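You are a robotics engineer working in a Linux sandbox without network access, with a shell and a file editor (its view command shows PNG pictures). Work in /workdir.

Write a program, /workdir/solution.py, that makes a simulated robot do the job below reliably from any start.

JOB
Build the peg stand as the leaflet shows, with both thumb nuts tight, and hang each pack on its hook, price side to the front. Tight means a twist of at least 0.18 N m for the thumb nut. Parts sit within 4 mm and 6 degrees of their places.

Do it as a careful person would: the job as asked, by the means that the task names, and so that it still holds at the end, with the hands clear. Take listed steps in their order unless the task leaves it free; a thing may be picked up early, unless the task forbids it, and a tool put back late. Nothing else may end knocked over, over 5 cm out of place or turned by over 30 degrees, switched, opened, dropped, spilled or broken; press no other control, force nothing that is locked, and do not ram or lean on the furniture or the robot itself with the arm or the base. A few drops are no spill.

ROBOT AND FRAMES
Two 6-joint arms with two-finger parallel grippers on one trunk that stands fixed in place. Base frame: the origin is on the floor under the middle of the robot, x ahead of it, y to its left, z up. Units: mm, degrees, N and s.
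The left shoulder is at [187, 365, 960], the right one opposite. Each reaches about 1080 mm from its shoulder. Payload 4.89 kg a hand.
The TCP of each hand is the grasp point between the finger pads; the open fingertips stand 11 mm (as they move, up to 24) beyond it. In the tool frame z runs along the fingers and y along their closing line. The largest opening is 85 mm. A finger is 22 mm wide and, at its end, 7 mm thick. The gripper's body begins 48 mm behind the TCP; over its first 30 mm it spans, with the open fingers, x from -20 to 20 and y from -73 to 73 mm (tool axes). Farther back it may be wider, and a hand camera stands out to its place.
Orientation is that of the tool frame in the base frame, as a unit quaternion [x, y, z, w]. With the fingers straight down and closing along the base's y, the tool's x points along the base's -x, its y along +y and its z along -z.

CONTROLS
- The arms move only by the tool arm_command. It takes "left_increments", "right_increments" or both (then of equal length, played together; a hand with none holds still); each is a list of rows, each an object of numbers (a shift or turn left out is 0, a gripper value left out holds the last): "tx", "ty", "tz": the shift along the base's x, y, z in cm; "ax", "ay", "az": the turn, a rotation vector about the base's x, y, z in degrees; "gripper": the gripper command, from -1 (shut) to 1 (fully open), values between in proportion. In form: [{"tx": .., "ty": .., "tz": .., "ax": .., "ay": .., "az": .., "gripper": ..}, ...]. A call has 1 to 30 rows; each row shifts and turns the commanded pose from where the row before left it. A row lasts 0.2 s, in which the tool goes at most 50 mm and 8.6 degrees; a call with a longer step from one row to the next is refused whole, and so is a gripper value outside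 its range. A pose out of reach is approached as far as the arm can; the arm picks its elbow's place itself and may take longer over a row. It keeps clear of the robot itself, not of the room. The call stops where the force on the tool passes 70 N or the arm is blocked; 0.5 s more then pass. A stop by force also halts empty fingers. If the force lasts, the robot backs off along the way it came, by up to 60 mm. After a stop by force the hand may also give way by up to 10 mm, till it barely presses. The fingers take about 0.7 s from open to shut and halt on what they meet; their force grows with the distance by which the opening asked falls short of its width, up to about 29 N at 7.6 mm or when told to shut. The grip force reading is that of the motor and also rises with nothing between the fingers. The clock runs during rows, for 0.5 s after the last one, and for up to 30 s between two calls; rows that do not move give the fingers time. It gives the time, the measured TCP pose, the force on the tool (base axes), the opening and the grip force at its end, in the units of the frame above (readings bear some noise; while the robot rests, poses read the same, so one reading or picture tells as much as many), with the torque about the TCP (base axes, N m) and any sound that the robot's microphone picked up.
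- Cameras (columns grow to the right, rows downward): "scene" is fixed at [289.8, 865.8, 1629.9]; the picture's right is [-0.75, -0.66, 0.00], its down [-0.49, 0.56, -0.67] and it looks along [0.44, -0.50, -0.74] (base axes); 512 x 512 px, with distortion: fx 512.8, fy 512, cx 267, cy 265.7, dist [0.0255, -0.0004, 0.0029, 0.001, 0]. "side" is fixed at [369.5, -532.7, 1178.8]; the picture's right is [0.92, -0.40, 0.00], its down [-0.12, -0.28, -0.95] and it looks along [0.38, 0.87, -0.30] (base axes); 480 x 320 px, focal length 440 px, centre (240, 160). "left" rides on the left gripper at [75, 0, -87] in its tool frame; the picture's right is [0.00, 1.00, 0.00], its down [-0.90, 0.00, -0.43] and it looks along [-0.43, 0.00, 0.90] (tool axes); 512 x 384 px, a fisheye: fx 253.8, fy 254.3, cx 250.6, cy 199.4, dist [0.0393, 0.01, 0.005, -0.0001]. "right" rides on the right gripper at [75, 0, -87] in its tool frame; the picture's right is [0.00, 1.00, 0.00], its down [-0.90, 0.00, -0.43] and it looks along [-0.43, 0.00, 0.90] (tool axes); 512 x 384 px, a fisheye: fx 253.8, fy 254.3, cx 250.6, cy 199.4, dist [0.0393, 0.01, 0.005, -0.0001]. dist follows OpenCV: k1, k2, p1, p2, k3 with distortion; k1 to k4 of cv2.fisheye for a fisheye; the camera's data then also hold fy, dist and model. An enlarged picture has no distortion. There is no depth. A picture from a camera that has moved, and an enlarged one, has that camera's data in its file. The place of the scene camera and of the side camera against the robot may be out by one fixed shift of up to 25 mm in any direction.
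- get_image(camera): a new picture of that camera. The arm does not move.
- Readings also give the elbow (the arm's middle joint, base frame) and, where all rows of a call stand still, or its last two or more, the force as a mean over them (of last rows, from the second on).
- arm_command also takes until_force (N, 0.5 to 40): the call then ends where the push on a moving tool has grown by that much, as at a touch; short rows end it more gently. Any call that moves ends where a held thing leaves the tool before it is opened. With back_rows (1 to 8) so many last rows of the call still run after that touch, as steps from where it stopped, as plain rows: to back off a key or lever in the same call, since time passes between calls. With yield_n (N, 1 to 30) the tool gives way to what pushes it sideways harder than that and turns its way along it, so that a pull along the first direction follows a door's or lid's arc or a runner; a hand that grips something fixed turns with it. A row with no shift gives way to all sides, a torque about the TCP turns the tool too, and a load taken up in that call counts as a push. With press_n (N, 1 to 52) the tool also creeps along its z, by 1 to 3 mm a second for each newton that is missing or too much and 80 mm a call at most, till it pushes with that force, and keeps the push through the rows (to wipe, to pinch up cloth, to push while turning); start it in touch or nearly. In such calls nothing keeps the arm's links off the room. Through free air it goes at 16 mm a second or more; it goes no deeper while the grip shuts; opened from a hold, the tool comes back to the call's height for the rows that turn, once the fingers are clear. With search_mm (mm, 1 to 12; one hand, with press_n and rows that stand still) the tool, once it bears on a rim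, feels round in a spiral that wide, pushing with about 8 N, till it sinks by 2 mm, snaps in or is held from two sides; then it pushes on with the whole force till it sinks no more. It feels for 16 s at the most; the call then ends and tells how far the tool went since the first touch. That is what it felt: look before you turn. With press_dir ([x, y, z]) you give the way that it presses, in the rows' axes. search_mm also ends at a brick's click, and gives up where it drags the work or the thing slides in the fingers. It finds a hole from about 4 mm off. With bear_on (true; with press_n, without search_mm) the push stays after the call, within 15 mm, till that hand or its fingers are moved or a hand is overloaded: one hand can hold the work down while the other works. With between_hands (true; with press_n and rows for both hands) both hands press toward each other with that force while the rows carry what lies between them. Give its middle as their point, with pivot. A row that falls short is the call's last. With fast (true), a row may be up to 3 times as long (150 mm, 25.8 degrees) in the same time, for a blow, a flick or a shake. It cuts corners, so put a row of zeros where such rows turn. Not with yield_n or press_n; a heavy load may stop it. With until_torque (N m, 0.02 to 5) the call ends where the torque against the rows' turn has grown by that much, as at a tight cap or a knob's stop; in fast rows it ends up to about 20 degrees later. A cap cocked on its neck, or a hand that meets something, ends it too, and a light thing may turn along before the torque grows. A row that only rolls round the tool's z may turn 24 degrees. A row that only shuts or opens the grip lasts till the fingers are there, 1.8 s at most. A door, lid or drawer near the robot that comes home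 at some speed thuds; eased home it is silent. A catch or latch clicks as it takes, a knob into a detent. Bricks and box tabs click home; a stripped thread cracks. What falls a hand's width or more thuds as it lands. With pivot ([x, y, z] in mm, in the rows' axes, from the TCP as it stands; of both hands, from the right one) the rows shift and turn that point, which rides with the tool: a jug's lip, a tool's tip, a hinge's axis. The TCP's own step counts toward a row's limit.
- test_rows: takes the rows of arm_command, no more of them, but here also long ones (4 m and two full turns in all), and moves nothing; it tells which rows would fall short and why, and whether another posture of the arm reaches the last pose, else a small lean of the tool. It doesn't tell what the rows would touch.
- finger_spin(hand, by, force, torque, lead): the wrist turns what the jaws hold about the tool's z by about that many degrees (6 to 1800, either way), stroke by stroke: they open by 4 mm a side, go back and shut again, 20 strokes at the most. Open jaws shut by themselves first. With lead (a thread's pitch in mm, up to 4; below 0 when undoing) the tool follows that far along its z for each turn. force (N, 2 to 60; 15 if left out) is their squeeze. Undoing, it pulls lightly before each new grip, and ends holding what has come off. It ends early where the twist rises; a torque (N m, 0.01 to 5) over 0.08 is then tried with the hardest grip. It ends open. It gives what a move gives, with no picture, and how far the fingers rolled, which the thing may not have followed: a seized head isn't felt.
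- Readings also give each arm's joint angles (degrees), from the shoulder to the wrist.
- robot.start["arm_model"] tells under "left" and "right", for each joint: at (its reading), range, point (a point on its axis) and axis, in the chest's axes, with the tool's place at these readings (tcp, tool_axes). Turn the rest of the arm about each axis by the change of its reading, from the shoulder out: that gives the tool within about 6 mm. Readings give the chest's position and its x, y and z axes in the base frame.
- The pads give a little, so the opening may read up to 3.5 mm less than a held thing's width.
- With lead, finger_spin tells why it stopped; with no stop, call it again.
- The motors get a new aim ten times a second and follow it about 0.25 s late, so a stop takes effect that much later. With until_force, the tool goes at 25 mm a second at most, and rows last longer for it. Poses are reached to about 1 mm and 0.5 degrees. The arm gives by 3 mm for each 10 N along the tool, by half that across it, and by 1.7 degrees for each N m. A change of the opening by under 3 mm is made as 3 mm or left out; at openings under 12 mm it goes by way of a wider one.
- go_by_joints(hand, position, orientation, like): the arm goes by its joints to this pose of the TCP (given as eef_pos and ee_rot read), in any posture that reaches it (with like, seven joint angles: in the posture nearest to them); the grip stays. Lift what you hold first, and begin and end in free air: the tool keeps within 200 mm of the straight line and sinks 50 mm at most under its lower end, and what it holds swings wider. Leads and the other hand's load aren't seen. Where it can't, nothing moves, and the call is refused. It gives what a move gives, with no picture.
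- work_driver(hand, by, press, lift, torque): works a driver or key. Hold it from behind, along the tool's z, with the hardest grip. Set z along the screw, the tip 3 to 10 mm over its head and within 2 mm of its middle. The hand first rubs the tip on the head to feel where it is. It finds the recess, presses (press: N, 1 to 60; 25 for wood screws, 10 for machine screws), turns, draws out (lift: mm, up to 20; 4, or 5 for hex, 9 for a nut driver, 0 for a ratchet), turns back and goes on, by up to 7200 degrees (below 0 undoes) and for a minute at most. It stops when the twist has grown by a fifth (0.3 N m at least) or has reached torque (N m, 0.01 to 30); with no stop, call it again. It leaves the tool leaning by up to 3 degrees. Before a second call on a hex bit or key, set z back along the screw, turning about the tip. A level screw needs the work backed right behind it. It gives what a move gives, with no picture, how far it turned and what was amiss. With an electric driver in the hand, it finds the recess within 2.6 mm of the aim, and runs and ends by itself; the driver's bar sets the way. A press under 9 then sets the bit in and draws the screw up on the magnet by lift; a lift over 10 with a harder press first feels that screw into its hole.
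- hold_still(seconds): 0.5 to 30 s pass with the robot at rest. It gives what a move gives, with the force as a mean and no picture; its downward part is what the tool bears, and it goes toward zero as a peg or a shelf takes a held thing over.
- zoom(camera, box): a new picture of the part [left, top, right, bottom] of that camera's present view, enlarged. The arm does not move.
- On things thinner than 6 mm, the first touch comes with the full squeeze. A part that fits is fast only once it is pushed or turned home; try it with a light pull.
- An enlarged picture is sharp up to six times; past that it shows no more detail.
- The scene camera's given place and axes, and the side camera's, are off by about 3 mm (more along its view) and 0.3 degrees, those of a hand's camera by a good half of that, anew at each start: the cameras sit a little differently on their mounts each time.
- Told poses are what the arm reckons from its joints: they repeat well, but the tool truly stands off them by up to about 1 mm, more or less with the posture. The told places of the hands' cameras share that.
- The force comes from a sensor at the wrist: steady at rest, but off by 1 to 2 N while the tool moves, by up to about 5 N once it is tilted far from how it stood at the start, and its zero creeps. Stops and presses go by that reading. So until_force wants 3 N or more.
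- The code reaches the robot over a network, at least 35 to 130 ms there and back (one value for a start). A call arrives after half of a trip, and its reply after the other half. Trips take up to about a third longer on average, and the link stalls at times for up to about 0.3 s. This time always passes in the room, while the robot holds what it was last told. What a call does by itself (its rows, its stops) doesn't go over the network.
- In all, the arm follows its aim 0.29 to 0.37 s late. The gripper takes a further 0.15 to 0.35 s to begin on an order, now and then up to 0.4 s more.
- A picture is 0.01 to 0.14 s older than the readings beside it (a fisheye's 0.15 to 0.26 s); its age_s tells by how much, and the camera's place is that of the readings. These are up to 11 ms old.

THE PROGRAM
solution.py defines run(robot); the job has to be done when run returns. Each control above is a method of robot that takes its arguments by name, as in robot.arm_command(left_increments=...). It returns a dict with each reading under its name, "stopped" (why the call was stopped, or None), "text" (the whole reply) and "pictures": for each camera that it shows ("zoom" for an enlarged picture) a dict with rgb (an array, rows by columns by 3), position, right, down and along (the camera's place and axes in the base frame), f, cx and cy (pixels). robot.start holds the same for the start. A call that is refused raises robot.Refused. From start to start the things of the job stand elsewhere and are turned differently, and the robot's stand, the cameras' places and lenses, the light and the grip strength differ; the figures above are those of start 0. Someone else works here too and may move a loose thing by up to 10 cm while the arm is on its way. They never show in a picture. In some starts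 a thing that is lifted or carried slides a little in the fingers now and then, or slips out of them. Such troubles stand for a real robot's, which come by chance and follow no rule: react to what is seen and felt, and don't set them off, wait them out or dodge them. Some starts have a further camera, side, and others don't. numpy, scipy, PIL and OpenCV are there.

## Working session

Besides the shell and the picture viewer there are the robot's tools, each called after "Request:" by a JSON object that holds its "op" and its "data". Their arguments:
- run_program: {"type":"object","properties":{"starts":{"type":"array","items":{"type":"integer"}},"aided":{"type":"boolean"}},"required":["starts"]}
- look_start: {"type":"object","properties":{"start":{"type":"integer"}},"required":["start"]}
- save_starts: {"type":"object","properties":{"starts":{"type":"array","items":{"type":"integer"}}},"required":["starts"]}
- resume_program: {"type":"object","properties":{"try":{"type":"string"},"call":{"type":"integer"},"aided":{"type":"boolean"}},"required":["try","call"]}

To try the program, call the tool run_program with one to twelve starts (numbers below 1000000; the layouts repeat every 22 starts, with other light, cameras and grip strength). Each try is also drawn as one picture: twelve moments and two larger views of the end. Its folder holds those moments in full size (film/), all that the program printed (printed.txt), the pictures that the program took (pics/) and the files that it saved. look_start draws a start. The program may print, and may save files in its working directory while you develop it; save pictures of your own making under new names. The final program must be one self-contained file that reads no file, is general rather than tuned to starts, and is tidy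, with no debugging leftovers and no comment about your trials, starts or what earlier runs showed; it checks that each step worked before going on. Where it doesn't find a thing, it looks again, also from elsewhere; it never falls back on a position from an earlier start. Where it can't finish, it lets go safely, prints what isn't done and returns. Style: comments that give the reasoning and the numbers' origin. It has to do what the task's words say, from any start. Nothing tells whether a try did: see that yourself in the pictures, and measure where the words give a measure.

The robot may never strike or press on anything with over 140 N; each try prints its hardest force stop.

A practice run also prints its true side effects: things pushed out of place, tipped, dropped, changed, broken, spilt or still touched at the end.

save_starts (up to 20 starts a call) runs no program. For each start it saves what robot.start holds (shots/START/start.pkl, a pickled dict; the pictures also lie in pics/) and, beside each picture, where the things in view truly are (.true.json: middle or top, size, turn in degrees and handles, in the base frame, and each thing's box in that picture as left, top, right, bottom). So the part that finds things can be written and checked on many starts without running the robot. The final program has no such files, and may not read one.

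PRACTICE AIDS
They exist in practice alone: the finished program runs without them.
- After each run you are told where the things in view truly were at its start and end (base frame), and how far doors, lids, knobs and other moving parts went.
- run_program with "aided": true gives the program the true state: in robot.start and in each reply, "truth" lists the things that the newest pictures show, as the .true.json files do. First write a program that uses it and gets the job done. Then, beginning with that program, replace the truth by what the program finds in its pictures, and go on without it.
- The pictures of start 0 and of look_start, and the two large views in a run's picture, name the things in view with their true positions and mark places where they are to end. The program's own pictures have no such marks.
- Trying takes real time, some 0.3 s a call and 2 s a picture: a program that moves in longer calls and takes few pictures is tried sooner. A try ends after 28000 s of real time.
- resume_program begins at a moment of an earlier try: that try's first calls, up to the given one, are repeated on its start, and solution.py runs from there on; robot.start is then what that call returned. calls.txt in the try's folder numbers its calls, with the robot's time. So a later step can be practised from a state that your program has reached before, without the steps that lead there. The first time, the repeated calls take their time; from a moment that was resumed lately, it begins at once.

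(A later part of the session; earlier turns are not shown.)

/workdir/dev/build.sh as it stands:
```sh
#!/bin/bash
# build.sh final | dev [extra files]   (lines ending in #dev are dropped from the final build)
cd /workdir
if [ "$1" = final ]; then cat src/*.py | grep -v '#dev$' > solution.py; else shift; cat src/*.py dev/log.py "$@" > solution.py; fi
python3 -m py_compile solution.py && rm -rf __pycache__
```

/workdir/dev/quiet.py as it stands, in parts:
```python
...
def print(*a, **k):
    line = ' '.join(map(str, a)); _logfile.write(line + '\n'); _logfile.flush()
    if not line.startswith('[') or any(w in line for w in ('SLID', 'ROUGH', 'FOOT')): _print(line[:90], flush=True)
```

```bash
cd /workdir; grep -v -E 'stock|examined' runs/042_start117/log.txt | cut -c1-220
```

```text
[22 30s] foot [859.9 366.4 748.4]r[ 0.  0. -0.] 0.76 board [-225.   95. -435.  435.]
[48 106s] calibrated 13 [860.2 369.1 748.1]r[-0.  0. -0.] 0.65 [ 3.3 -0.3  0.3]r[-0.1 -0.2  0.1]
[51 112s] order [(('orange', 'green', 'blue'), 0.49), (('orange', 'blue', 'green'), 0.0)]
[51 112s] checkpoint
[55 119s]    settle post [0.71]
INJECTED high grip 18
[55 119s] plan  0 0.08 0 [860.3 499.1 754.1]r[-0.  0. -0.] 
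[57 122s] hover 0.64 [710.6 609.1 853.4] m0.00 s0.72 t0/0 err[ 0.6 -0.9  0.1]
[60 129s] gripped 16.00 [710.6 609.3 917. ]r[  0.1 180.   -0.3]
[65 139s] helper [ 610.3  150.  1151.9]r[-48.4 117.5  25.4] [ 0.7 -0.8  2.6]r[0.1 0.1 0.1] [0.74]
[67 139s] in hand  [ 0.1 -0.   0.1] 0.60 [0.  9.5 0.2] 0.61 [859.6 499.1 923.4] m0.00 s0.60 t0/0 err[-0.4 -0.9 17.1]
[70 143s] in hand  [-0.2  0.  -0. ] 0.58 [-0.2  5.  -0. ] 0.59 [859.9 499.3 918.1] m0.00 s0.58 t0/0 err[ 0.9 -0.7 16.8]
[72 152s] peck [0. 0.] 17.57 [0.1 0.2 0.6]
[74 159s] peck [1. 0.] 17.47 [-0.3  0.4  0.4]
[76 166s] peck [0.5 0.9] 17.77 [-0.1  0.6  0.8]
[78 173s] peck [-0.5  0.9] 17.58 [0.4 0.  0.4]
[80 178s] peck [-1.  0.] 50.37 [ 0.4  0.3 -0.3]
[82 184s] peck [-0.5 -0.9] 17.38 [0.1 0.1 0.7]
[84 191s] peck [ 0.5 -0.9] 17.68 [-0.3  0.2  0.4]
[86 195s] peck [2. 0.] 52.48 [-0.2  0.2  0.9]
[88 199s] peck [1.  1.7] 50.47 [-0.2  0.4 -0.8]
[90 205s] peck [-1.   1.7] 17.77 [0.  0.1 1.3]
[92 212s] peck [-2.  0.] 17.68 [-0.5  0.2  1.1]
[94 216s] peck [-1.  -1.7] 52.67 [-0.4 -0.1  1.3]
[96 220s] peck [ 1.  -1.7] 51.07 [-0.3 -0.2 -0.3]
[98 223s] peck [3.5 0. ] 52.68 [-0.1  0.7  0.8]
[100 227s] peck [1.8 3. ] 49.47 [-0.8 -0.4 -0.5]
[102 231s] peck [-1.7  3. ] 51.17 [-0.6 -0.5  0.5]
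[104 234s] peck [-3.5  0. ] 52.57 [-0.4  0.2  1.5]
[106 238s] peck [-1.8 -3. ] 52.57 [0.1 0.4 0.3]
[108 241s] peck [ 1.8 -3. ] 52.57 [-0.4  0.   0.6]
[110 247s] peck [-0.5 -0.9] 17.47 [-0.8  0.7  1.3]
[117 262s]    settle post [0.31]
[117 262s] check left post False [-7.8 -6.6 11.1 -0.1 -0.1  0.8] [852.2 492.7 870. ] m0.31 s0.47 t0/0 err[-7.8 -7.3 10.7]
left post: the left post does not sit right
[118 264s] recover [ 828.2  525.8 1038.9]r[ 53.2 146.8 -12.1] 40.00 False [([710, 700, 854], -90.0, 0), ([860, 500, 860], -90.0, 0)]
[118 264s] checkpoint
[140 325s]    settle post [0.76]
[140 325s]    settle post [0.68, 0.68]
[140 325s]    settle post [0.68, 0.68]
[140 325s]    settle post [0.36, 0.67]
[140 325s]    settle post [0.34, 0.68]
[140 325s]    settle post [0.09, 0.09]
[140 325s]    settle post [0.13, 0.14]
[140 325s]    settle post [0.13, 0.13]
[140 325s]    settle post [0.09, 0.09]
[140 325s]    settle post [0.16, 0.14]
[140 325s]    settle post [0.13, 0.11]
[140 325s] checkpoint
[144 349s]    settle post [0.72]
[144 349s]    settle post [0.71, 0.71]
[144 349s]    settle post [0.71, 0.71]
[144 349s]    settle post [0.15, 0.16]
[144 349s]    settle post [0.17, 0.13]
[144 349s]    settle post [0.18, 0.17]
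[144 349s]    settle post [0.14, 0.14]
[144 349s]    settle post [0.13, 0.71]
[144 349s]    settle post [0.09, 0.11]
[144 349s]    settle post [0.18, 0.17]
[144 349s]    settle post [0.1, 0.11]
INJECTED high grip 23
[144 349s] plan  0 0.14 0 [860.1 239.1 754.1]r[-0.  0. -0.] 
[146 369s] hover 0.72 [710.3 699.1 853.9] m0.00 s0.76 t0/0 err[ 0.3 -0.9  0.6]
[149 376s] gripped 16.00 [710.3 699.3 917.5]r[  -0.3 -180.     0.3]
[153 388s] helper [ 609.8  150.  1151.9]r[-48.2 117.5  25.2] [ 0.8 -0.6  2.4]r[0.2 0.1 0.1] [0.64, 0.53]
[155 388s] in hand  [-0.1  0.   0. ] 0.57 [-0.1  5.   0. ] 0.57 [859.8 239.5 924.5] m0.00 s0.57 t0/0 err[-0.2 -0.5 28.1]
[158 392s] in hand  [0.1 0.  0.2] 0.55 [0.1 2.5 0.2] 0.56 [859.6 239.4 920.3] m0.00 s0.55 t0/0 err[-0.4 -0.6 27.9]
[160 399s] peck [0. 0.] 35.10 [ 0.1 -0.3  1.1]
[162 404s] peck [1. 0.] 35.10 [-0.5 -0.6  1.3]
[164 409s] peck [0.5 0.9] 35.10 [-0.4 -0.7  1.2]
[166 414s] peck [-0.5  0.9] 35.10 [-0.1 -1.2  0.6]
[168 420s] peck [-1.  0.] 35.10 [-0.8 -0.7  1. ]
[170 425s] peck [-0.5 -0.9] 33.40 [-1.  -0.1  1.4]
[172 431s] peck [ 0.5 -0.9] 33.61 [-0.6  0.3  1.3]
[174 436s] peck [2. 0.] 33.61 [-0.6  0.   0.8]
[176 442s] peck [1.  1.7] 33.31 [-0.1 -0.9  1.2]
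[178 447s] peck [-1.   1.7] 33.50 [-1.1 -0.8  1.3]
[180 452s] peck [-2.  0.] 33.41 [-0.8 -0.4  1.2]
[182 458s] peck [-1.  -1.7] 33.40 [-0.9  0.6  1.2]
[184 463s] peck [ 1.  -1.7] 33.61 [-0.9  0.7  0.4]
[186 468s] peck [3.5 0. ] 42.81 [-1.3  0.  -2.5]
[188 473s] peck [1.8 3. ] 33.61 [-0.8 -1.   1.2]
[190 478s] peck [-1.7  3. ] 33.30 [-0.3 -1.4  0.9]
[192 484s] peck [-3.5  0. ] 33.51 [-0.8  0.   1.3]
[194 489s] peck [-1.8 -3. ] 33.50 [-0.9  1.1  1.3]
[196 495s] peck [ 1.8 -3. ] 33.60 [-0.6  1.9  1.3]
[198 500s] peck [-1.7  3. ] 33.41 [-0.4 -0.7  0.9]
right post: the right post does not go home
[199 501s] recover [858.5 242.1 956. ]r[ -0.5 179.9  -0.5] 8.00 True [([860, 241, 861], -90.0, 1), ([860, 500, 860], -90.0, 0)]
[201 507s] checkpoint
[223 566s]    settle post [0.7]
[223 566s]    settle post [0.63, 0.63]
[223 566s]    settle post [0.63, 0.63]
[223 566s]    settle post [0.34, 0.63]
[223 566s]    settle post [0.17, 0.16]
[223 566s]    settle post [0.16, 0.16]
[223 566s]    settle post [0.16, 0.17]
[223 566s]    settle post [0.17, 0.15]
[223 566s]    settle post [0.13, 0.11]
[223 566s]    settle post [0.14, 0.13]
[223 566s]    settle post [0.06, 0.07]
[223 566s] checkpoint
Not done: rail, left thumb nut, right thumb nut, left hook, middle hook, right hook, orange pack, green pack, blue pack
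```

```bash
cd /workdir; dev/build.sh final; cp solution.py final_v4.py; rm -rf src_v4; cp -r src src_v4; diff final_v3.py solution.py; awk 'length>100' solution.py | wc -l; grep -n -E '\b(log|snap|trace|checkpoint)\(' solution.py; for d in runs/041_* runs/039_* runs/038_*; do echo $d $(stat -c %y $d/solution.py | cut -c12-19) $(stat -c %y $d/printed.txt | cut -c12-19) $(stat -c %y $d/film.png | cut -c12-19); done
```

```text
2019,2020c2019,2022
<         # 10 mm to spare either way: a slide along a plain part is hard to see.
<         arm.move(self.holding_at(raised(home, seat.entry + 10)), step=15)
---
>         # 10 mm to spare either way, since a slide in the fingers may go unseen. It shows least on
>         # a plain post, which can sink by some 25 mm before the pads lose it.
>         clear = seat.entry + (25 if seat.kind is POSTS else 10)
>         arm.move(self.holding_at(raised(home, clear)), step=15)
2026c2028
<             arm.move(self.holding_at(raised(target, seat.entry + 10)), step=10)
---
>             arm.move(self.holding_at(raised(target, clear)), step=10)
0
225:        pieces = list(self.fixed_points(1.25 ** round(np.log(spacing) / np.log(1.25))))
541:    red, green, blue = np.log(cv2.GaussianBlur(balanced, (0, 0), 1.0) + 6).transpose(2, 0, 1)
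runs/041_start110 02:24:18 02:42:07 00:00:00
runs/041_start113 02:24:18 02:42:58 00:00:00
runs/041_start115 02:24:17 02:41:44 00:00:00
runs/041_start117 02:24:18 02:52:11 00:00:00
runs/041_start120 02:24:48 02:50:01 00:00:00
runs/041_start123 02:24:51 02:41:53 00:00:00
runs/039_start100 00:21:05 00:49:20 00:00:00
runs/039_start105 00:20:43 00:54:58 00:00:00
runs/039_start58 00:22:16 00:48:20 00:00:00
runs/039_start59 00:21:05 00:47:15 00:00:00
runs/039_start89 00:21:02 01:08:27 00:00:00
runs/039_start94 00:22:11 00:49:56 00:00:00
runs/038_start17 23:51:32 00:17:13 00:00:00
runs/038_start18 23:51:32 00:12:49 00:00:00
runs/038_start19 23:50:46 00:15:28 00:00:00
runs/038_start20 23:50:46 00:12:51 00:00:00
runs/038_start21 23:50:45 00:13:22 00:00:00
runs/038_start34 23:50:44 00:14:33 00:00:00
```

Request:
{"op": "run_program", "data": {"starts": [133,112,114,138,118,119,121,144,146,147,126,149]}}

```text
start 133: the program ran to its end; ended at 1667 s after 650 calls; force stops 0; side effects: none; picture: runs/043_start133/film.png
truly, at the start (base frame, mm): stand post middle [710.0, 700.0, 854.0], turned -90.0 degrees; stand post middle [710.0, 610.0, 854.0], turned -90.0 degrees; notched rail middle [697.0, 372.0, 761.0], turned 81.0 degrees; display hook middle [861.0, 745.0, 781.0], turned -90.0 degrees; tea infuser pack middle [858.0, 68.0, 805.0], turned -90.0 degrees; display hook middle [861.0, 670.0, 781.0], turned -90.0 degrees; bottle stopper pack middle [899.0, -22.0, 760.0], turned -90.0 degrees; display hook middle [861.0, 595.0, 781.0], turned -90.0 degrees; oil pourer pack middle [897.0, 162.0, 763.0], turned 91.0 degrees; thumb nut middle [707.0, 150.0, 758.0], turned 17.0 degrees; thumb nut middle [715.0, 45.0, 758.0], turned -90.0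 degrees; tea towel middle [773.0, -147.0, 780.0], its own corners [[745.0, -114.0, 745.0], [868.0, -192.0, 745.0], [837.0, -108.0, 745.0], [672.0, -121.0, 745.0]], 17% lying open; blue towel tub middle [790.0, -165.0, 767.0], turned -90.0 degrees
truly, at the end (base frame, mm): stand post middle [860.0, 240.0, 860.0], turned -92.0 degrees; stand post middle [860.0, 500.0, 860.0], turned -92.0 degrees; notched rail middle [860.0, 370.0, 942.0], turned 90.0 degrees; display hook middle [827.0, 295.0, 943.0], turned -90.0 degrees; tea infuser pack middle [828.0, 445.0, 886.0], turned -90.0 degrees; display hook middle [826.0, 369.0, 943.0], turned -90.0 degrees; bottle stopper pack middle [826.0, 369.0, 886.0], turned -90.0 degrees; display hook middle [826.0, 445.0, 943.0], turned -90.0 degrees; oil pourer pack middle [826.0, 295.0, 886.0], turned -90.0 degrees; thumb nut middle [860.0, 500.0, 964.0], turned -9.0 degrees; thumb nut middle [860.0, 240.0, 964.0], turned -102.0 degrees
right thumb nut: the thumb nut is no longer where it was
blue pack: a move stopped in row 12 (left hand): the held thing left the tool; the commanded pose is now the measured one
green pack: the green pack does not sit right
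The stand is built and the packs are hung.

start 112: the program ran to its end; ended at 1751 s after 662 calls; force stops 0; side effects: none; picture: runs/043_start112/film.png
truly, at the start (base frame, mm): stand post middle [710.0, 700.0, 854.0], turned -90.0 degrees; stand post middle [710.0, 610.0, 854.0], turned -90.0 degrees; notched rail middle [731.0, 362.0, 761.0], turned 92.0 degrees; display hook middle [861.0, 745.0, 781.0], turned -90.0 degrees; tea infuser pack middle [855.0, 68.0, 805.0], turned -90.0 degrees; display hook middle [861.0, 670.0, 781.0], turned -90.0 degrees; bottle stopper pack middle [855.0, -19.0, 805.0], turned -90.0 degrees; display hook middle [861.0, 595.0, 781.0], turned -90.0 degrees; oil pourer pack middle [855.0, 155.0, 805.0], turned -90.0 degrees; thumb nut middle [715.0, 130.0, 758.0], turned -90.0 degrees; thumb nut middle [710.0, 64.0, 758.0], turned 40.0 degrees; tea towel middle [773.0, -147.0, 780.0], its own corners [[745.0, -114.0, 745.0], [868.0, -192.0, 745.0], [837.0, -108.0, 745.0], [672.0, -121.0, 745.0]], 17% lying open; blue towel tub middle [790.0, -165.0, 767.0], turned -90.0 degrees
truly, at the end (base frame, mm): stand post middle [860.0, 240.0, 860.0], turned -92.0 degrees; stand post middle [860.0, 500.0, 860.0], turned -92.0 degrees; notched rail middle [860.0, 370.0, 942.0], turned -90.0 degrees; display hook middle [826.0, 294.0, 943.0], turned -90.0 degrees; tea infuser pack middle [826.0, 444.0, 886.0], turned -89.0 degrees; display hook middle [827.0, 369.0, 943.0], turned -90.0 degrees; bottle stopper pack middle [828.0, 369.0, 886.0], turned -90.0 degrees; display hook middle [827.0, 444.0, 943.0], turned -90.0 degrees; oil pourer pack middle [829.0, 294.0, 886.0], turned -90.0 degrees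; thumb nut middle [860.0, 500.0, 964.0], turned -114.0 degrees; thumb nut middle [860.0, 240.0, 964.0], turned 18.0 degrees
left thumb nut: the thumb nut is no longer where it was
middle hook: a move stopped in row 12 (left hand): the held thing left the tool; the commanded pose is now the measured one
green pack: a move stopped in row 14 (left hand): the held thing left the tool; the commanded pose is now the measured one
blue pack: a move stopped in row 9 (left hand): the held thing left the tool; the commanded pose is now the measured one
The stand is built and the packs are hung.

start 114: the program ran to its end; ended at 1121 s after 486 calls; force stops 0; side effects: none; picture: runs/043_start114/film.png
truly, at the start (base frame, mm): stand post middle [710.0, 700.0, 854.0], turned -90.0 degrees; stand post middle [710.0, 610.0, 854.0], turned -90.0 degrees; notched rail middle [685.0, 370.0, 761.0], turned -90.0 degrees; display hook middle [861.0, 745.0, 781.0], turned -90.0 degrees; tea infuser pack middle [855.0, 68.0, 805.0], turned -90.0 degrees; display hook middle [861.0, 670.0, 781.0], turned -90.0 degrees; bottle stopper pack middle [855.0, -19.0, 805.0], turned -90.0 degrees; display hook middle [861.0, 595.0, 781.0], turned -90.0 degrees; oil pourer pack middle [855.0, 155.0, 805.0], turned -90.0 degrees; thumb nut middle [715.0, 130.0, 758.0], turned -90.0 degrees; thumb nut middle [715.0, 45.0, 758.0], turned -90.0 degrees; tea towel middle [773.0, -147.0, 780.0], its own corners [[745.0, -114.0, 745.0], [868.0, -192.0, 745.0], [837.0, -108.0, 745.0], [672.0, -121.0, 745.0]], 17% lying open; blue towel tub middle [790.0, -165.0, 767.0], turned -90.0 degrees
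truly, at the end (base frame, mm): stand post middle [860.0, 240.0, 860.0], turned -92.0 degrees; stand post middle [860.0, 500.0, 860.0], turned -92.0 degrees; notched rail middle [860.0, 370.0, 942.0], turned -90.0 degrees; display hook middle [826.0, 294.0, 943.0], turned -90.0 degrees; tea infuser pack middle [826.0, 445.0, 886.0], turned -90.0 degrees; display hook middle [826.0, 371.0, 943.0], turned -90.0 degrees; bottle stopper pack middle [825.0, 370.0, 886.0], turned -90.0 degrees; display hook middle [826.0, 445.0, 943.0], turned -90.0 degrees; oil pourer pack middle [826.0, 294.0, 886.0], turned -89.0 degrees; thumb nut middle [860.0, 500.0, 964.0], turned -119.0 degrees; thumb nut middle [860.0, 240.0, 964.0], turned -120.0 degrees
left thumb nut: the thumb nut is no longer where it was
The stand is built and the packs are hung.

start 138: the program ran to its end; ended at 1132 s after 468 calls; force stops 0; side effects: none; picture: runs/043_start138/film.png
truly, at the start (base frame, mm): stand post middle [710.0, 700.0, 854.0], turned -90.0 degrees; stand post middle [710.0, 610.0, 854.0], turned -90.0 degrees; notched rail middle [665.0, 365.0, 761.0], turned -97.0 degrees; display hook middle [861.0, 745.0, 781.0], turned -90.0 degrees; tea infuser pack middle [935.0, 71.0, 760.0], turned -91.0 degrees; display hook middle [861.0, 670.0, 781.0], turned -90.0 degrees; bottle stopper pack middle [852.0, -19.0, 805.0], turned -90.0 degrees; display hook middle [861.0, 595.0, 781.0], turned -90.0 degrees; oil pourer pack middle [858.0, 155.0, 805.0], turned -90.0 degrees; thumb nut middle [699.0, 124.0, 758.0], turned 48.0 degrees; thumb nut middle [707.0, 31.0, 758.0], turned 174.0 degrees; tea towel middle [773.0, -147.0, 780.0], its own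 corners [[745.0, -114.0, 745.0], [868.0, -192.0, 745.0], [837.0, -108.0, 745.0], [672.0, -121.0, 745.0]], 17% lying open; blue towel tub middle [790.0, -165.0, 767.0], turned -90.0 degrees; brown work board middle [795.0, 370.0, 764.0], turned -90.0 degrees; stand foot middle [823.0, 370.0, 769.0], turned -90.0 degrees
truly, at the end (base frame, mm): stand post middle [860.0, 240.0, 860.0], turned -92.0 degrees; stand post middle [860.0, 500.0, 860.0], turned -92.0 degrees; notched rail middle [860.0, 369.0, 942.0], turned 90.0 degrees; display hook middle [827.0, 295.0, 943.0], turned -90.0 degrees; tea infuser pack middle [829.0, 446.0, 886.0], turned -91.0 degrees; display hook middle [827.0, 371.0, 943.0], turned -90.0 degrees; bottle stopper pack middle [827.0, 370.0, 886.0], turned -90.0 degrees; display hook middle [827.0, 445.0, 943.0], turned -90.0 degrees; oil pourer pack middle [826.0, 295.0, 886.0], turned -90.0 degrees; thumb nut middle [860.0, 500.0, 964.0], turned 24.0 degrees; thumb nut middle [860.0, 240.0, 964.0], turned 151.0 degrees
The stand is built and the packs are hung.

start 118: the program ran to its end; ended at 1100 s after 454 calls; force stops 0; side effects: none; picture: runs/043_start118/film.png
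truly, at the start (base frame, mm): stand post middle [710.0, 700.0, 854.0], turned -90.0 degrees; stand post middle [710.0, 610.0, 854.0], turned -90.0 degrees; notched rail middle [625.0, 408.0, 760.0], turned 99.0 degrees; display hook middle [861.0, 745.0, 781.0], turned -90.0 degrees; tea infuser pack middle [855.0, 68.0, 805.0], turned -90.0 degrees; display hook middle [861.0, 670.0, 781.0], turned -90.0 degrees; bottle stopper pack middle [855.0, -19.0, 805.0], turned -90.0 degrees; display hook middle [861.0, 595.0, 781.0], turned -90.0 degrees; oil pourer pack middle [855.0, 155.0, 805.0], turned -90.0 degrees; thumb nut middle [715.0, 130.0, 758.0], turned -90.0 degrees; thumb nut middle [715.0, 45.0, 758.0], turned -90.0 degrees; tea towel middle [773.0, -147.0, 780.0], its own corners [[745.0, -114.0, 745.0], [868.0, -192.0, 745.0], [837.0, -108.0, 745.0], [672.0, -121.0, 745.0]], 17% lying open; blue towel tub middle [790.0, -165.0, 767.0], turned -90.0 degrees
truly, at the end (base frame, mm): stand post middle [860.0, 240.0, 860.0], turned -92.0 degrees; stand post middle [860.0, 500.0, 860.0], turned -92.0 degrees; notched rail middle [860.0, 370.0, 942.0], turned -90.0 degrees; display hook middle [827.0, 295.0, 943.0], turned -90.0 degrees; tea infuser pack middle [826.0, 445.0, 886.0], turned -90.0 degrees; display hook middle [827.0, 370.0, 943.0], turned -90.0 degrees; bottle stopper pack middle [827.0, 370.0, 886.0], turned -90.0 degrees; display hook middle [827.0, 445.0, 943.0], turned -90.0 degrees; oil pourer pack middle [825.0, 295.0, 886.0], turned -90.0 degrees; thumb nut middle [860.0, 500.0, 964.0], turned -111.0 degrees; thumb nut middle [860.0, 240.0, 964.0], turned -113.0 degrees
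The stand is built and the packs are hung.

start 119: the program ran to its end; ended at 1160 s after 485 calls; force stops 0; side effects: none; picture: runs/043_start119/film.png
truly, at the start (base frame, mm): stand post middle [710.0, 700.0, 854.0], turned -90.0 degrees; stand post middle [710.0, 610.0, 854.0], turned -90.0 degrees; notched rail middle [647.0, 400.0, 761.0], turned 85.0 degrees; display hook middle [861.0, 745.0, 781.0], turned -90.0 degrees; tea infuser pack middle [855.0, 68.0, 805.0], turned -90.0 degrees; display hook middle [861.0, 670.0, 781.0], turned -90.0 degrees; bottle stopper pack middle [855.0, -19.0, 805.0], turned -90.0 degrees; display hook middle [861.0, 595.0, 781.0], turned -90.0 degrees; oil pourer pack middle [855.0, 155.0, 805.0], turned -90.0 degrees; thumb nut middle [703.0, 120.0, 758.0], turned -170.0 degrees; thumb nut middle [715.0, 45.0, 758.0], turned -90.0 degrees; tea towel middle [773.0, -147.0, 780.0], its own corners [[745.0, -114.0, 745.0], [868.0, -192.0, 745.0], [837.0, -108.0, 745.0], [672.0, -121.0, 745.0]], 17% lying open; blue towel tub middle [790.0, -165.0, 767.0], turned -90.0 degrees
truly, at the end (base frame, mm): stand post middle [860.0, 240.0, 860.0], turned -92.0 degrees; stand post middle [860.0, 500.0, 860.0], turned -92.0 degrees; notched rail middle [859.0, 370.0, 942.0], turned -90.0 degrees; display hook middle [826.0, 295.0, 943.0], turned -90.0 degrees; tea infuser pack middle [825.0, 444.0, 886.0], turned -90.0 degrees; display hook middle [826.0, 370.0, 943.0], turned -90.0 degrees; bottle stopper pack middle [827.0, 370.0, 886.0], turned -90.0 degrees; display hook middle [826.0, 445.0, 943.0], turned -90.0 degrees; oil pourer pack middle [826.0, 296.0, 886.0], turned -90.0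 degrees; thumb nut middle [860.0, 500.0, 964.0], turned 164.0 degrees; thumb nut middle [860.0, 240.0, 964.0], turned -115.0 degrees
right thumb nut: the right thumb nut does not sit right
The stand is built and the packs are hung.

start 121: the program ran to its end; ended at 1160 s after 485 calls; force stops 0; side effects: none; picture: runs/043_start121/film.png
truly, at the start (base frame, mm): stand post middle [710.0, 700.0, 854.0], turned -90.0 degrees; stand post middle [710.0, 610.0, 854.0], turned -90.0 degrees; notched rail middle [733.0, 354.0, 761.0], turned 92.0 degrees; display hook middle [861.0, 745.0, 781.0], turned -90.0 degrees; tea infuser pack middle [855.0, 68.0, 805.0], turned -90.0 degrees; display hook middle [861.0, 670.0, 781.0], turned -90.0 degrees; bottle stopper pack middle [855.0, -19.0, 805.0], turned -90.0 degrees; display hook middle [861.0, 595.0, 781.0], turned -90.0 degrees; oil pourer pack middle [855.0, 155.0, 805.0], turned -90.0 degrees; thumb nut middle [708.0, 147.0, 758.0], turned 108.0 degrees; thumb nut middle [715.0, 45.0, 758.0], turned -90.0 degrees; brown work board middle [795.0, 370.0, 764.0], turned -90.0 degrees; stand foot middle [823.0, 370.0, 769.0], turned -90.0 degrees; tea towel middle [773.0, -147.0, 780.0], its own corners [[745.0, -114.0, 745.0], [868.0, -192.0, 745.0], [837.0, -108.0, 745.0], [672.0, -121.0, 745.0]], 17% lying open; blue towel tub middle [790.0, -165.0, 767.0], turned -90.0 degrees
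truly, at the end (base frame, mm): stand post middle [860.0, 240.0, 860.0], turned -92.0 degrees; stand post middle [860.0, 500.0, 860.0], turned -1.0 degrees; notched rail middle [859.0, 370.0, 942.0], turned -90.0 degrees; display hook middle [826.0, 296.0, 943.0], turned -90.0 degrees; tea infuser pack middle [825.0, 445.0, 886.0], turned -90.0 degrees; display hook middle [826.0, 371.0, 943.0], turned -90.0 degrees; bottle stopper pack middle [825.0, 371.0, 886.0], turned -90.0 degrees; display hook middle [826.0, 446.0, 943.0], turned -90.0 degrees; oil pourer pack middle [826.0, 296.0, 886.0], turned -90.0 degrees; thumb nut middle [860.0, 500.0, 964.0], turned 84.0 degrees; thumb nut middle [860.0, 240.0, 964.0], turned -114.0 degrees
left post: a move stopped in row 7 (left hand): the held thing left the tool; the commanded pose is now the measured one
The stand is built and the packs are hung.

start 144: the program ran to its end; ended at 1934 s after 714 calls; force stops 0; side effects: none; picture: runs/043_start144/film.png
truly, at the start (base frame, mm): stand post middle [710.0, 700.0, 854.0], turned -90.0 degrees; stand post middle [710.0, 610.0, 854.0], turned -90.0 degrees; notched rail middle [606.0, 353.0, 749.0], turned -92.0 degrees; display hook middle [861.0, 745.0, 781.0], turned -90.0 degrees; tea infuser pack middle [855.0, 68.0, 805.0], turned -90.0 degrees; display hook middle [861.0, 670.0, 781.0], turned -90.0 degrees; bottle stopper pack middle [855.0, -19.0, 805.0], turned -90.0 degrees; display hook middle [861.0, 595.0, 781.0], turned -90.0 degrees; oil pourer pack middle [855.0, 155.0, 805.0], turned -90.0 degrees; thumb nut middle [718.0, 140.0, 758.0], turned 159.0 degrees; thumb nut middle [715.0, 45.0, 758.0], turned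 -90.0 degrees; tea towel middle [773.0, -147.0, 780.0], its own corners [[745.0, -114.0, 745.0], [868.0, -192.0, 745.0], [837.0, -108.0, 745.0], [672.0, -121.0, 745.0]], 17% lying open; blue towel tub middle [790.0, -165.0, 767.0], turned -90.0 degrees
truly, at the end (base frame, mm): stand post middle [860.0, 240.0, 860.0], turned -92.0 degrees; stand post middle [860.0, 500.0, 860.0], turned -92.0 degrees; notched rail middle [860.0, 370.0, 942.0], turned 90.0 degrees; display hook middle [826.0, 370.0, 943.0], turned -90.0 degrees; tea infuser pack middle [826.0, 445.0, 886.0], turned -90.0 degrees; display hook middle [826.0, 294.0, 943.0], turned -90.0 degrees; bottle stopper pack middle [826.0, 370.0, 886.0], turned -90.0 degrees; display hook middle [826.0, 445.0, 943.0], turned -90.0 degrees; oil pourer pack middle [826.0, 294.0, 886.0], turned -90.0 degrees; thumb nut middle [860.0, 500.0, 964.0], turned 130.0 degrees; thumb nut middle [860.0, 241.0, 964.0], turned -97.0 degrees
the order of the packs could not be read from the leaflet
left thumb nut: the thumb nut is no longer where it was
middle hook: no hook is to be seen
middle hook: the hook is no longer where it was
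The stand is built and the packs are hung.

start 146: the program ran to its end; ended at 1333 s after 546 calls; force stops 0; side effects: none; picture: runs/043_start146/film.png
truly, at the start (base frame, mm): stand post middle [710.0, 650.0, 854.0], turned -90.0 degrees; stand post middle [710.0, 560.0, 854.0], turned -90.0 degrees; notched rail middle [676.0, 318.0, 761.0], turned 83.0 degrees; display hook middle [861.0, 695.0, 781.0], turned -90.0 degrees; tea infuser pack middle [855.0, 18.0, 805.0], turned -90.0 degrees; display hook middle [861.0, 620.0, 781.0], turned -90.0 degrees; bottle stopper pack middle [855.0, -69.0, 805.0], turned -90.0 degrees; display hook middle [861.0, 545.0, 781.0], turned -90.0 degrees; oil pourer pack middle [855.0, 105.0, 805.0], turned -90.0 degrees; thumb nut middle [698.0, 76.0, 758.0], turned -65.0 degrees; thumb nut middle [707.0, 14.0, 758.0], turned -138.0 degrees; tea towel middle [773.0, -197.0, 780.0], its own corners [[745.0, -164.0, 745.0], [868.0, -242.0, 745.0], [837.0, -158.0, 745.0], [672.0, -171.0, 745.0]], 17% lying open; blue towel tub middle [790.0, -215.0, 767.0], turned -90.0 degrees
truly, at the end (base frame, mm): stand post middle [860.0, 190.0, 860.0], turned -92.0 degrees; stand post middle [860.0, 450.0, 860.0], turned -92.0 degrees; notched rail middle [860.0, 320.0, 942.0], turned -90.0 degrees; display hook middle [826.0, 245.0, 943.0], turned -90.0 degrees; tea infuser pack middle [825.0, 396.0, 886.0], turned -90.0 degrees; display hook middle [826.0, 321.0, 943.0], turned -90.0 degrees; bottle stopper pack middle [825.0, 321.0, 886.0], turned -89.0 degrees; display hook middle [826.0, 396.0, 943.0], turned -90.0 degrees; oil pourer pack middle [827.0, 245.0, 886.0], turned -90.0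 degrees; thumb nut middle [860.0, 450.0, 964.0], turned -90.0 degrees; thumb nut middle [860.0, 190.0, 964.0], turned -161.0 degrees
orange pack: a move stopped in row 9 (left hand): the held thing left the tool; the commanded pose is now the measured one
blue pack: a move stopped in row 7 (left hand): the held thing left the tool; the commanded pose is now the measured one
The stand is built and the packs are hung.

start 147: the program ran to its end; ended at 1036 s after 453 calls; force stops 0; side effects: none; picture: runs/043_start147/film.png
truly, at the start (base frame, mm): stand post middle [710.0, 750.0, 854.0], turned -90.0 degrees; stand post middle [710.0, 660.0, 854.0], turned -90.0 degrees; notched rail middle [685.0, 420.0, 761.0], turned -90.0 degrees; display hook middle [861.0, 795.0, 781.0], turned -90.0 degrees; tea infuser pack middle [855.0, 118.0, 805.0], turned -90.0 degrees; display hook middle [861.0, 720.0, 781.0], turned -90.0 degrees; bottle stopper pack middle [855.0, 31.0, 805.0], turned -90.0 degrees; display hook middle [861.0, 645.0, 781.0], turned -90.0 degrees; oil pourer pack middle [855.0, 205.0, 805.0], turned -90.0 degrees; thumb nut middle [727.0, 166.0, 758.0], turned 32.0 degrees; thumb nut middle [715.0, 95.0, 758.0], turned -90.0 degrees; tea towel middle [773.0, -97.0, 780.0], its own corners [[745.0, -64.0, 745.0], [868.0, -142.0, 745.0], [837.0, -58.0, 745.0], [672.0, -71.0, 745.0]], 17% lying open; blue towel tub middle [790.0, -115.0, 767.0], turned -90.0 degrees
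truly, at the end (base frame, mm): stand post middle [860.0, 290.0, 860.0], turned -92.0 degrees; stand post middle [860.0, 550.0, 860.0], turned -92.0 degrees; notched rail middle [860.0, 420.0, 942.0], turned -90.0 degrees; display hook middle [826.0, 345.0, 943.0], turned -90.0 degrees; tea infuser pack middle [826.0, 495.0, 886.0], turned -90.0 degrees; display hook middle [826.0, 420.0, 943.0], turned -90.0 degrees; bottle stopper pack middle [825.0, 420.0, 886.0], turned -90.0 degrees; display hook middle [826.0, 495.0, 943.0], turned -90.0 degrees; oil pourer pack middle [826.0, 346.0, 886.0], turned -90.0 degrees; thumb nut middle [860.0, 550.0, 964.0], turned 7.0 degrees; thumb nut middle [860.0, 290.0, 964.0], turned -112.0 degrees
The stand is built and the packs are hung.

start 126: the program ran to its end; ended at 1740 s after 661 calls; force stops 0; side effects: none; picture: runs/043_start126/film.png
truly, at the start (base frame, mm): stand post middle [710.0, 700.0, 854.0], turned -90.0 degrees; stand post middle [710.0, 610.0, 854.0], turned -90.0 degrees; notched rail middle [685.0, 370.0, 761.0], turned -90.0 degrees; display hook middle [861.0, 745.0, 781.0], turned -90.0 degrees; tea infuser pack middle [855.0, 68.0, 805.0], turned -90.0 degrees; display hook middle [861.0, 670.0, 781.0], turned -90.0 degrees; bottle stopper pack middle [855.0, -19.0, 805.0], turned -90.0 degrees; display hook middle [861.0, 595.0, 781.0], turned -90.0 degrees; oil pourer pack middle [855.0, 155.0, 805.0], turned -90.0 degrees; thumb nut middle [728.0, 115.0, 758.0], turned -12.0 degrees; thumb nut middle [714.0, 62.0, 758.0], turned -179.0 degrees; tea towel middle [773.0, -147.0, 780.0], its own corners [[745.0, -114.0, 745.0], [868.0, -192.0, 745.0],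 [837.0, -108.0, 745.0], [672.0, -121.0, 745.0]], 17% lying open; blue towel tub middle [790.0, -165.0, 767.0], turned -90.0 degrees
truly, at the end (base frame, mm): stand post middle [860.0, 240.0, 860.0], turned -92.0 degrees; stand post middle [860.0, 500.0, 860.0], turned -92.0 degrees; notched rail middle [860.0, 370.0, 942.0], turned -90.0 degrees; display hook middle [826.0, 295.0, 943.0], turned -90.0 degrees; tea infuser pack middle [826.0, 444.0, 886.0], turned -90.0 degrees; display hook middle [826.0, 369.0, 943.0], turned -90.0 degrees; bottle stopper pack middle [826.0, 369.0, 886.0], turned -90.0 degrees; display hook middle [827.0, 444.0, 943.0], turned -90.0 degrees; oil pourer pack middle [827.0, 295.0, 886.0], turned -90.0 degrees; thumb nut middle [860.0, 500.0, 964.0], turned -40.0 degrees; thumb nut middle [860.0, 240.0, 964.0], turned 161.0 degrees
right thumb nut: the right thumb nut does not sit right
right hook: a move stopped in row 11 (left hand): the held thing left the tool; the commanded pose is now the measured one
right hook: a move stopped in row 12 (left hand): the held thing left the tool; the commanded pose is now the measured one
right hook: a move stopped in row 14 (left hand): the held thing left the tool; the commanded pose is now the measured one
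The stand is built and the packs are hung.

start 149: the program ran to its end; ended at 1480 s after 569 calls; force stops 0; side effects: none; picture: runs/043_start149/film.png
truly, at the start (base frame, mm): stand post middle [710.0, 700.0, 854.0], turned -90.0 degrees; stand post middle [710.0, 610.0, 854.0], turned -90.0 degrees; notched rail middle [646.0, 398.0, 761.0], turned -71.0 degrees; display hook middle [861.0, 745.0, 781.0], turned -90.0 degrees; tea infuser pack middle [858.0, 68.0, 805.0], turned -90.0 degrees; display hook middle [861.0, 670.0, 781.0], turned -90.0 degrees; bottle stopper pack middle [858.0, -19.0, 805.0], turned -90.0 degrees; display hook middle [861.0, 595.0, 781.0], turned -90.0 degrees; oil pourer pack middle [931.0, 151.0, 760.0], turned -107.0 degrees; thumb nut middle [715.0, 130.0, 758.0], turned -90.0 degrees; thumb nut middle [715.0, 45.0, 758.0], turned -90.0 degrees; tea towel middle [773.0, -147.0, 780.0], its own corners [[745.0, -114.0, 745.0], [868.0, -192.0, 745.0], [837.0, -108.0, 745.0], [672.0, -121.0, 745.0]], 17% lying open; brown work board middle [795.0, 370.0, 764.0], turned -90.0 degrees; stand foot middle [822.0, 370.0, 769.0], turned -90.0 degrees; blue towel tub middle [790.0, -165.0, 767.0], turned -90.0 degrees
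truly, at the end (base frame, mm): stand post middle [860.0, 240.0, 860.0], turned -92.0 degrees; stand post middle [860.0, 500.0, 860.0], turned 88.0 degrees; notched rail middle [860.0, 370.0, 942.0], turned -90.0 degrees; display hook middle [827.0, 295.0, 943.0], turned -90.0 degrees; tea infuser pack middle [828.0, 445.0, 886.0], turned -90.0 degrees; display hook middle [826.0, 369.0, 943.0], turned -90.0 degrees; bottle stopper pack middle [827.0, 369.0, 886.0], turned -90.0 degrees; display hook middle [826.0, 445.0, 943.0], turned -90.0 degrees; oil pourer pack middle [827.0, 295.0, 886.0], turned -90.0 degrees; thumb nut middle [860.0, 500.0, 964.0], turned -123.0 degrees; thumb nut middle [860.0, 240.0, 964.0], turned -115.0 degrees
left post: a move stopped in row 7 (left hand): the held thing left the tool; the commanded pose is now the measured one
left post: a move stopped in row 7 (left hand): the held thing left the tool; the commanded pose is now the measured one
The stand is built and the packs are hung.
```

```bash
cd /workdir; ls runs/043_start144/film; python3 - <<'EOF'
from PIL import Image, ImageDraw
import glob
S=[133,112,114,138,118,119,121,144,146,147,126,149]
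im=Image.open('/workdir/runs/043_start144/film.png'); print(im.size)
for f in sorted(glob.glob('/workdir/runs/043_start144/film/*'))[-3:]: print(f, Image.open(f).size)
EOF
for s in 133 112 114 138 118 119 121 144 146 147 126 149; do echo $s $(grep -c 'rose to the torque' runs/043_start$s/calls.txt) $(grep -c finger_spin runs/043_start$s/calls.txt); done; grep finger_spin runs/043_start119/calls.txt | cut -c1-250
```

```text
00_0s.png
01_68s.png
02_112s.png
03_188s.png
04_267s.png
05_411s.png
06_555s.png
07_772s.png
08_1116s.png
09_1436s.png
10_1690s.png
11_1934s.png
(1280, 1000)
/workdir/runs/043_start144/film/09_1436s.png (640, 400)
/workdir/runs/043_start144/film/10_1690s.png (640, 400)
/workdir/runs/043_start144/film/11_1934s.png (640, 400)
133 0 4
112 0 4
114 0 4
138 0 4
118 0 4
119 0 4
121 0 4
144 0 4
146 0 4
147 0 4
126 0 4
149 0 4
192 450.6 s finger_spin
193 464.7 s finger_spin
299 735.0 s finger_spin
300 748.6 s finger_spin
```

View /workdir/runs/043_start144/film.png

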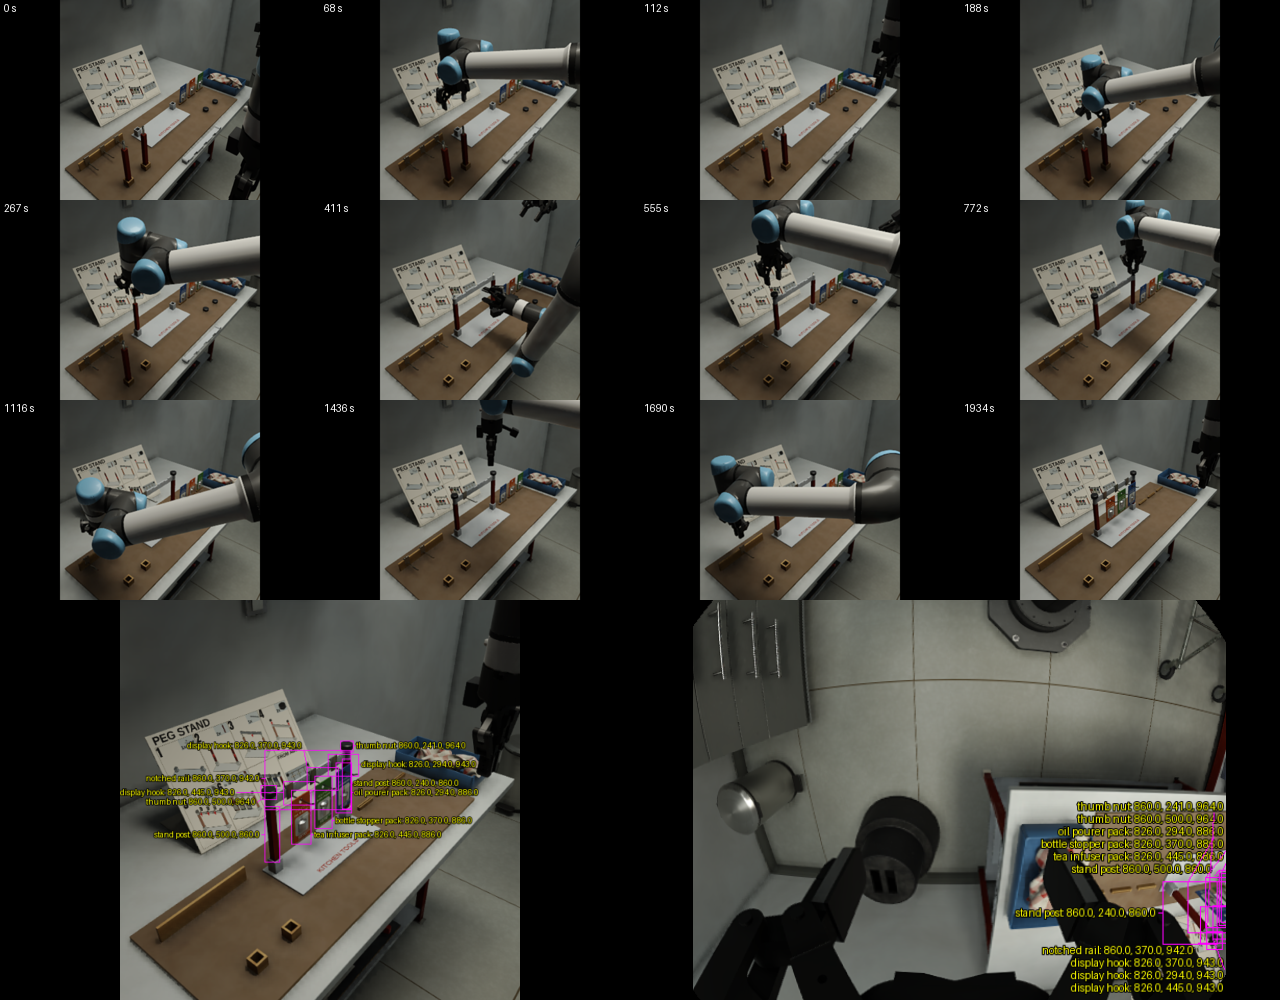

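```bash
cd /workdir; python3 - <<'EOF'
from PIL import Image, ImageDraw
import glob
S=[133,112,114,138,118,119,121,144,146,147,126,149]
W=Image.new('RGB',(4*400,3*400))
for i,s in enumerate(S):
    f=sorted(glob.glob(f'/workdir/runs/043_start{s}/film/*'))[-1]
    im=Image.open(f).convert('RGB').crop((120,0,520,400))
    ImageDraw.Draw(im).text((4,4),str(s),fill='yellow')
    W.paste(im,(400*(i%4),400*(i//4)))
W.save('/tmp/ends.png')
EOF
sed -n 44,75p runs/043_start144/calls.txt; ls runs/043_start144/pics | grep png | sed -n 18,40p; cmp solution.py final_v4.py && echo "solution.py is v4"; cmp solution.py runs/043_start144/solution.py && echo "same as the tried one"
```

```text
44 92.1 s zoom
45 97.4 s arm_command
46 97.5 s zoom
47 100.1 s arm_command
48 100.2 s zoom
49 104.0 s arm_command
50 104.0 s zoom
51 104.1 s zoom
52 106.2 s arm_command
53 106.2 s zoom
54 106.3 s zoom
55 109.0 s arm_command
56 109.0 s zoom
57 109.2 s zoom
58 112.4 s arm_command
59 115.0 s arm_command
60 115.1 s get_image
61 117.5 s arm_command
62 118.3 s arm_command
63 118.3 s zoom
64 120.9 s arm_command
65 121.7 s arm_command
66 121.7 s zoom
67 123.8 s arm_command
68 124.7 s arm_command
69 124.7 s zoom
70 127.2 s arm_command
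71 128.0 s arm_command
72 128.1 s zoom
73 130.6 s arm_command
74 131.5 s arm_command
75 131.5 s zoom
044_zoom.png
046_zoom.png
048_zoom.png
051_zoom.png
053_zoom.png
056_zoom.png
058_zoom.png
061_zoom.png
062_zoom.png
064_zoom.png
065_zoom.png
067_zoom.png
068_zoom.png
072_left.png
075_zoom.png
079_zoom.png
083_zoom.png
086_zoom.png
090_zoom.png
093_zoom.png
096_zoom.png
098_zoom.png
100_zoom.png
solution.py is v4
same as the tried one
```

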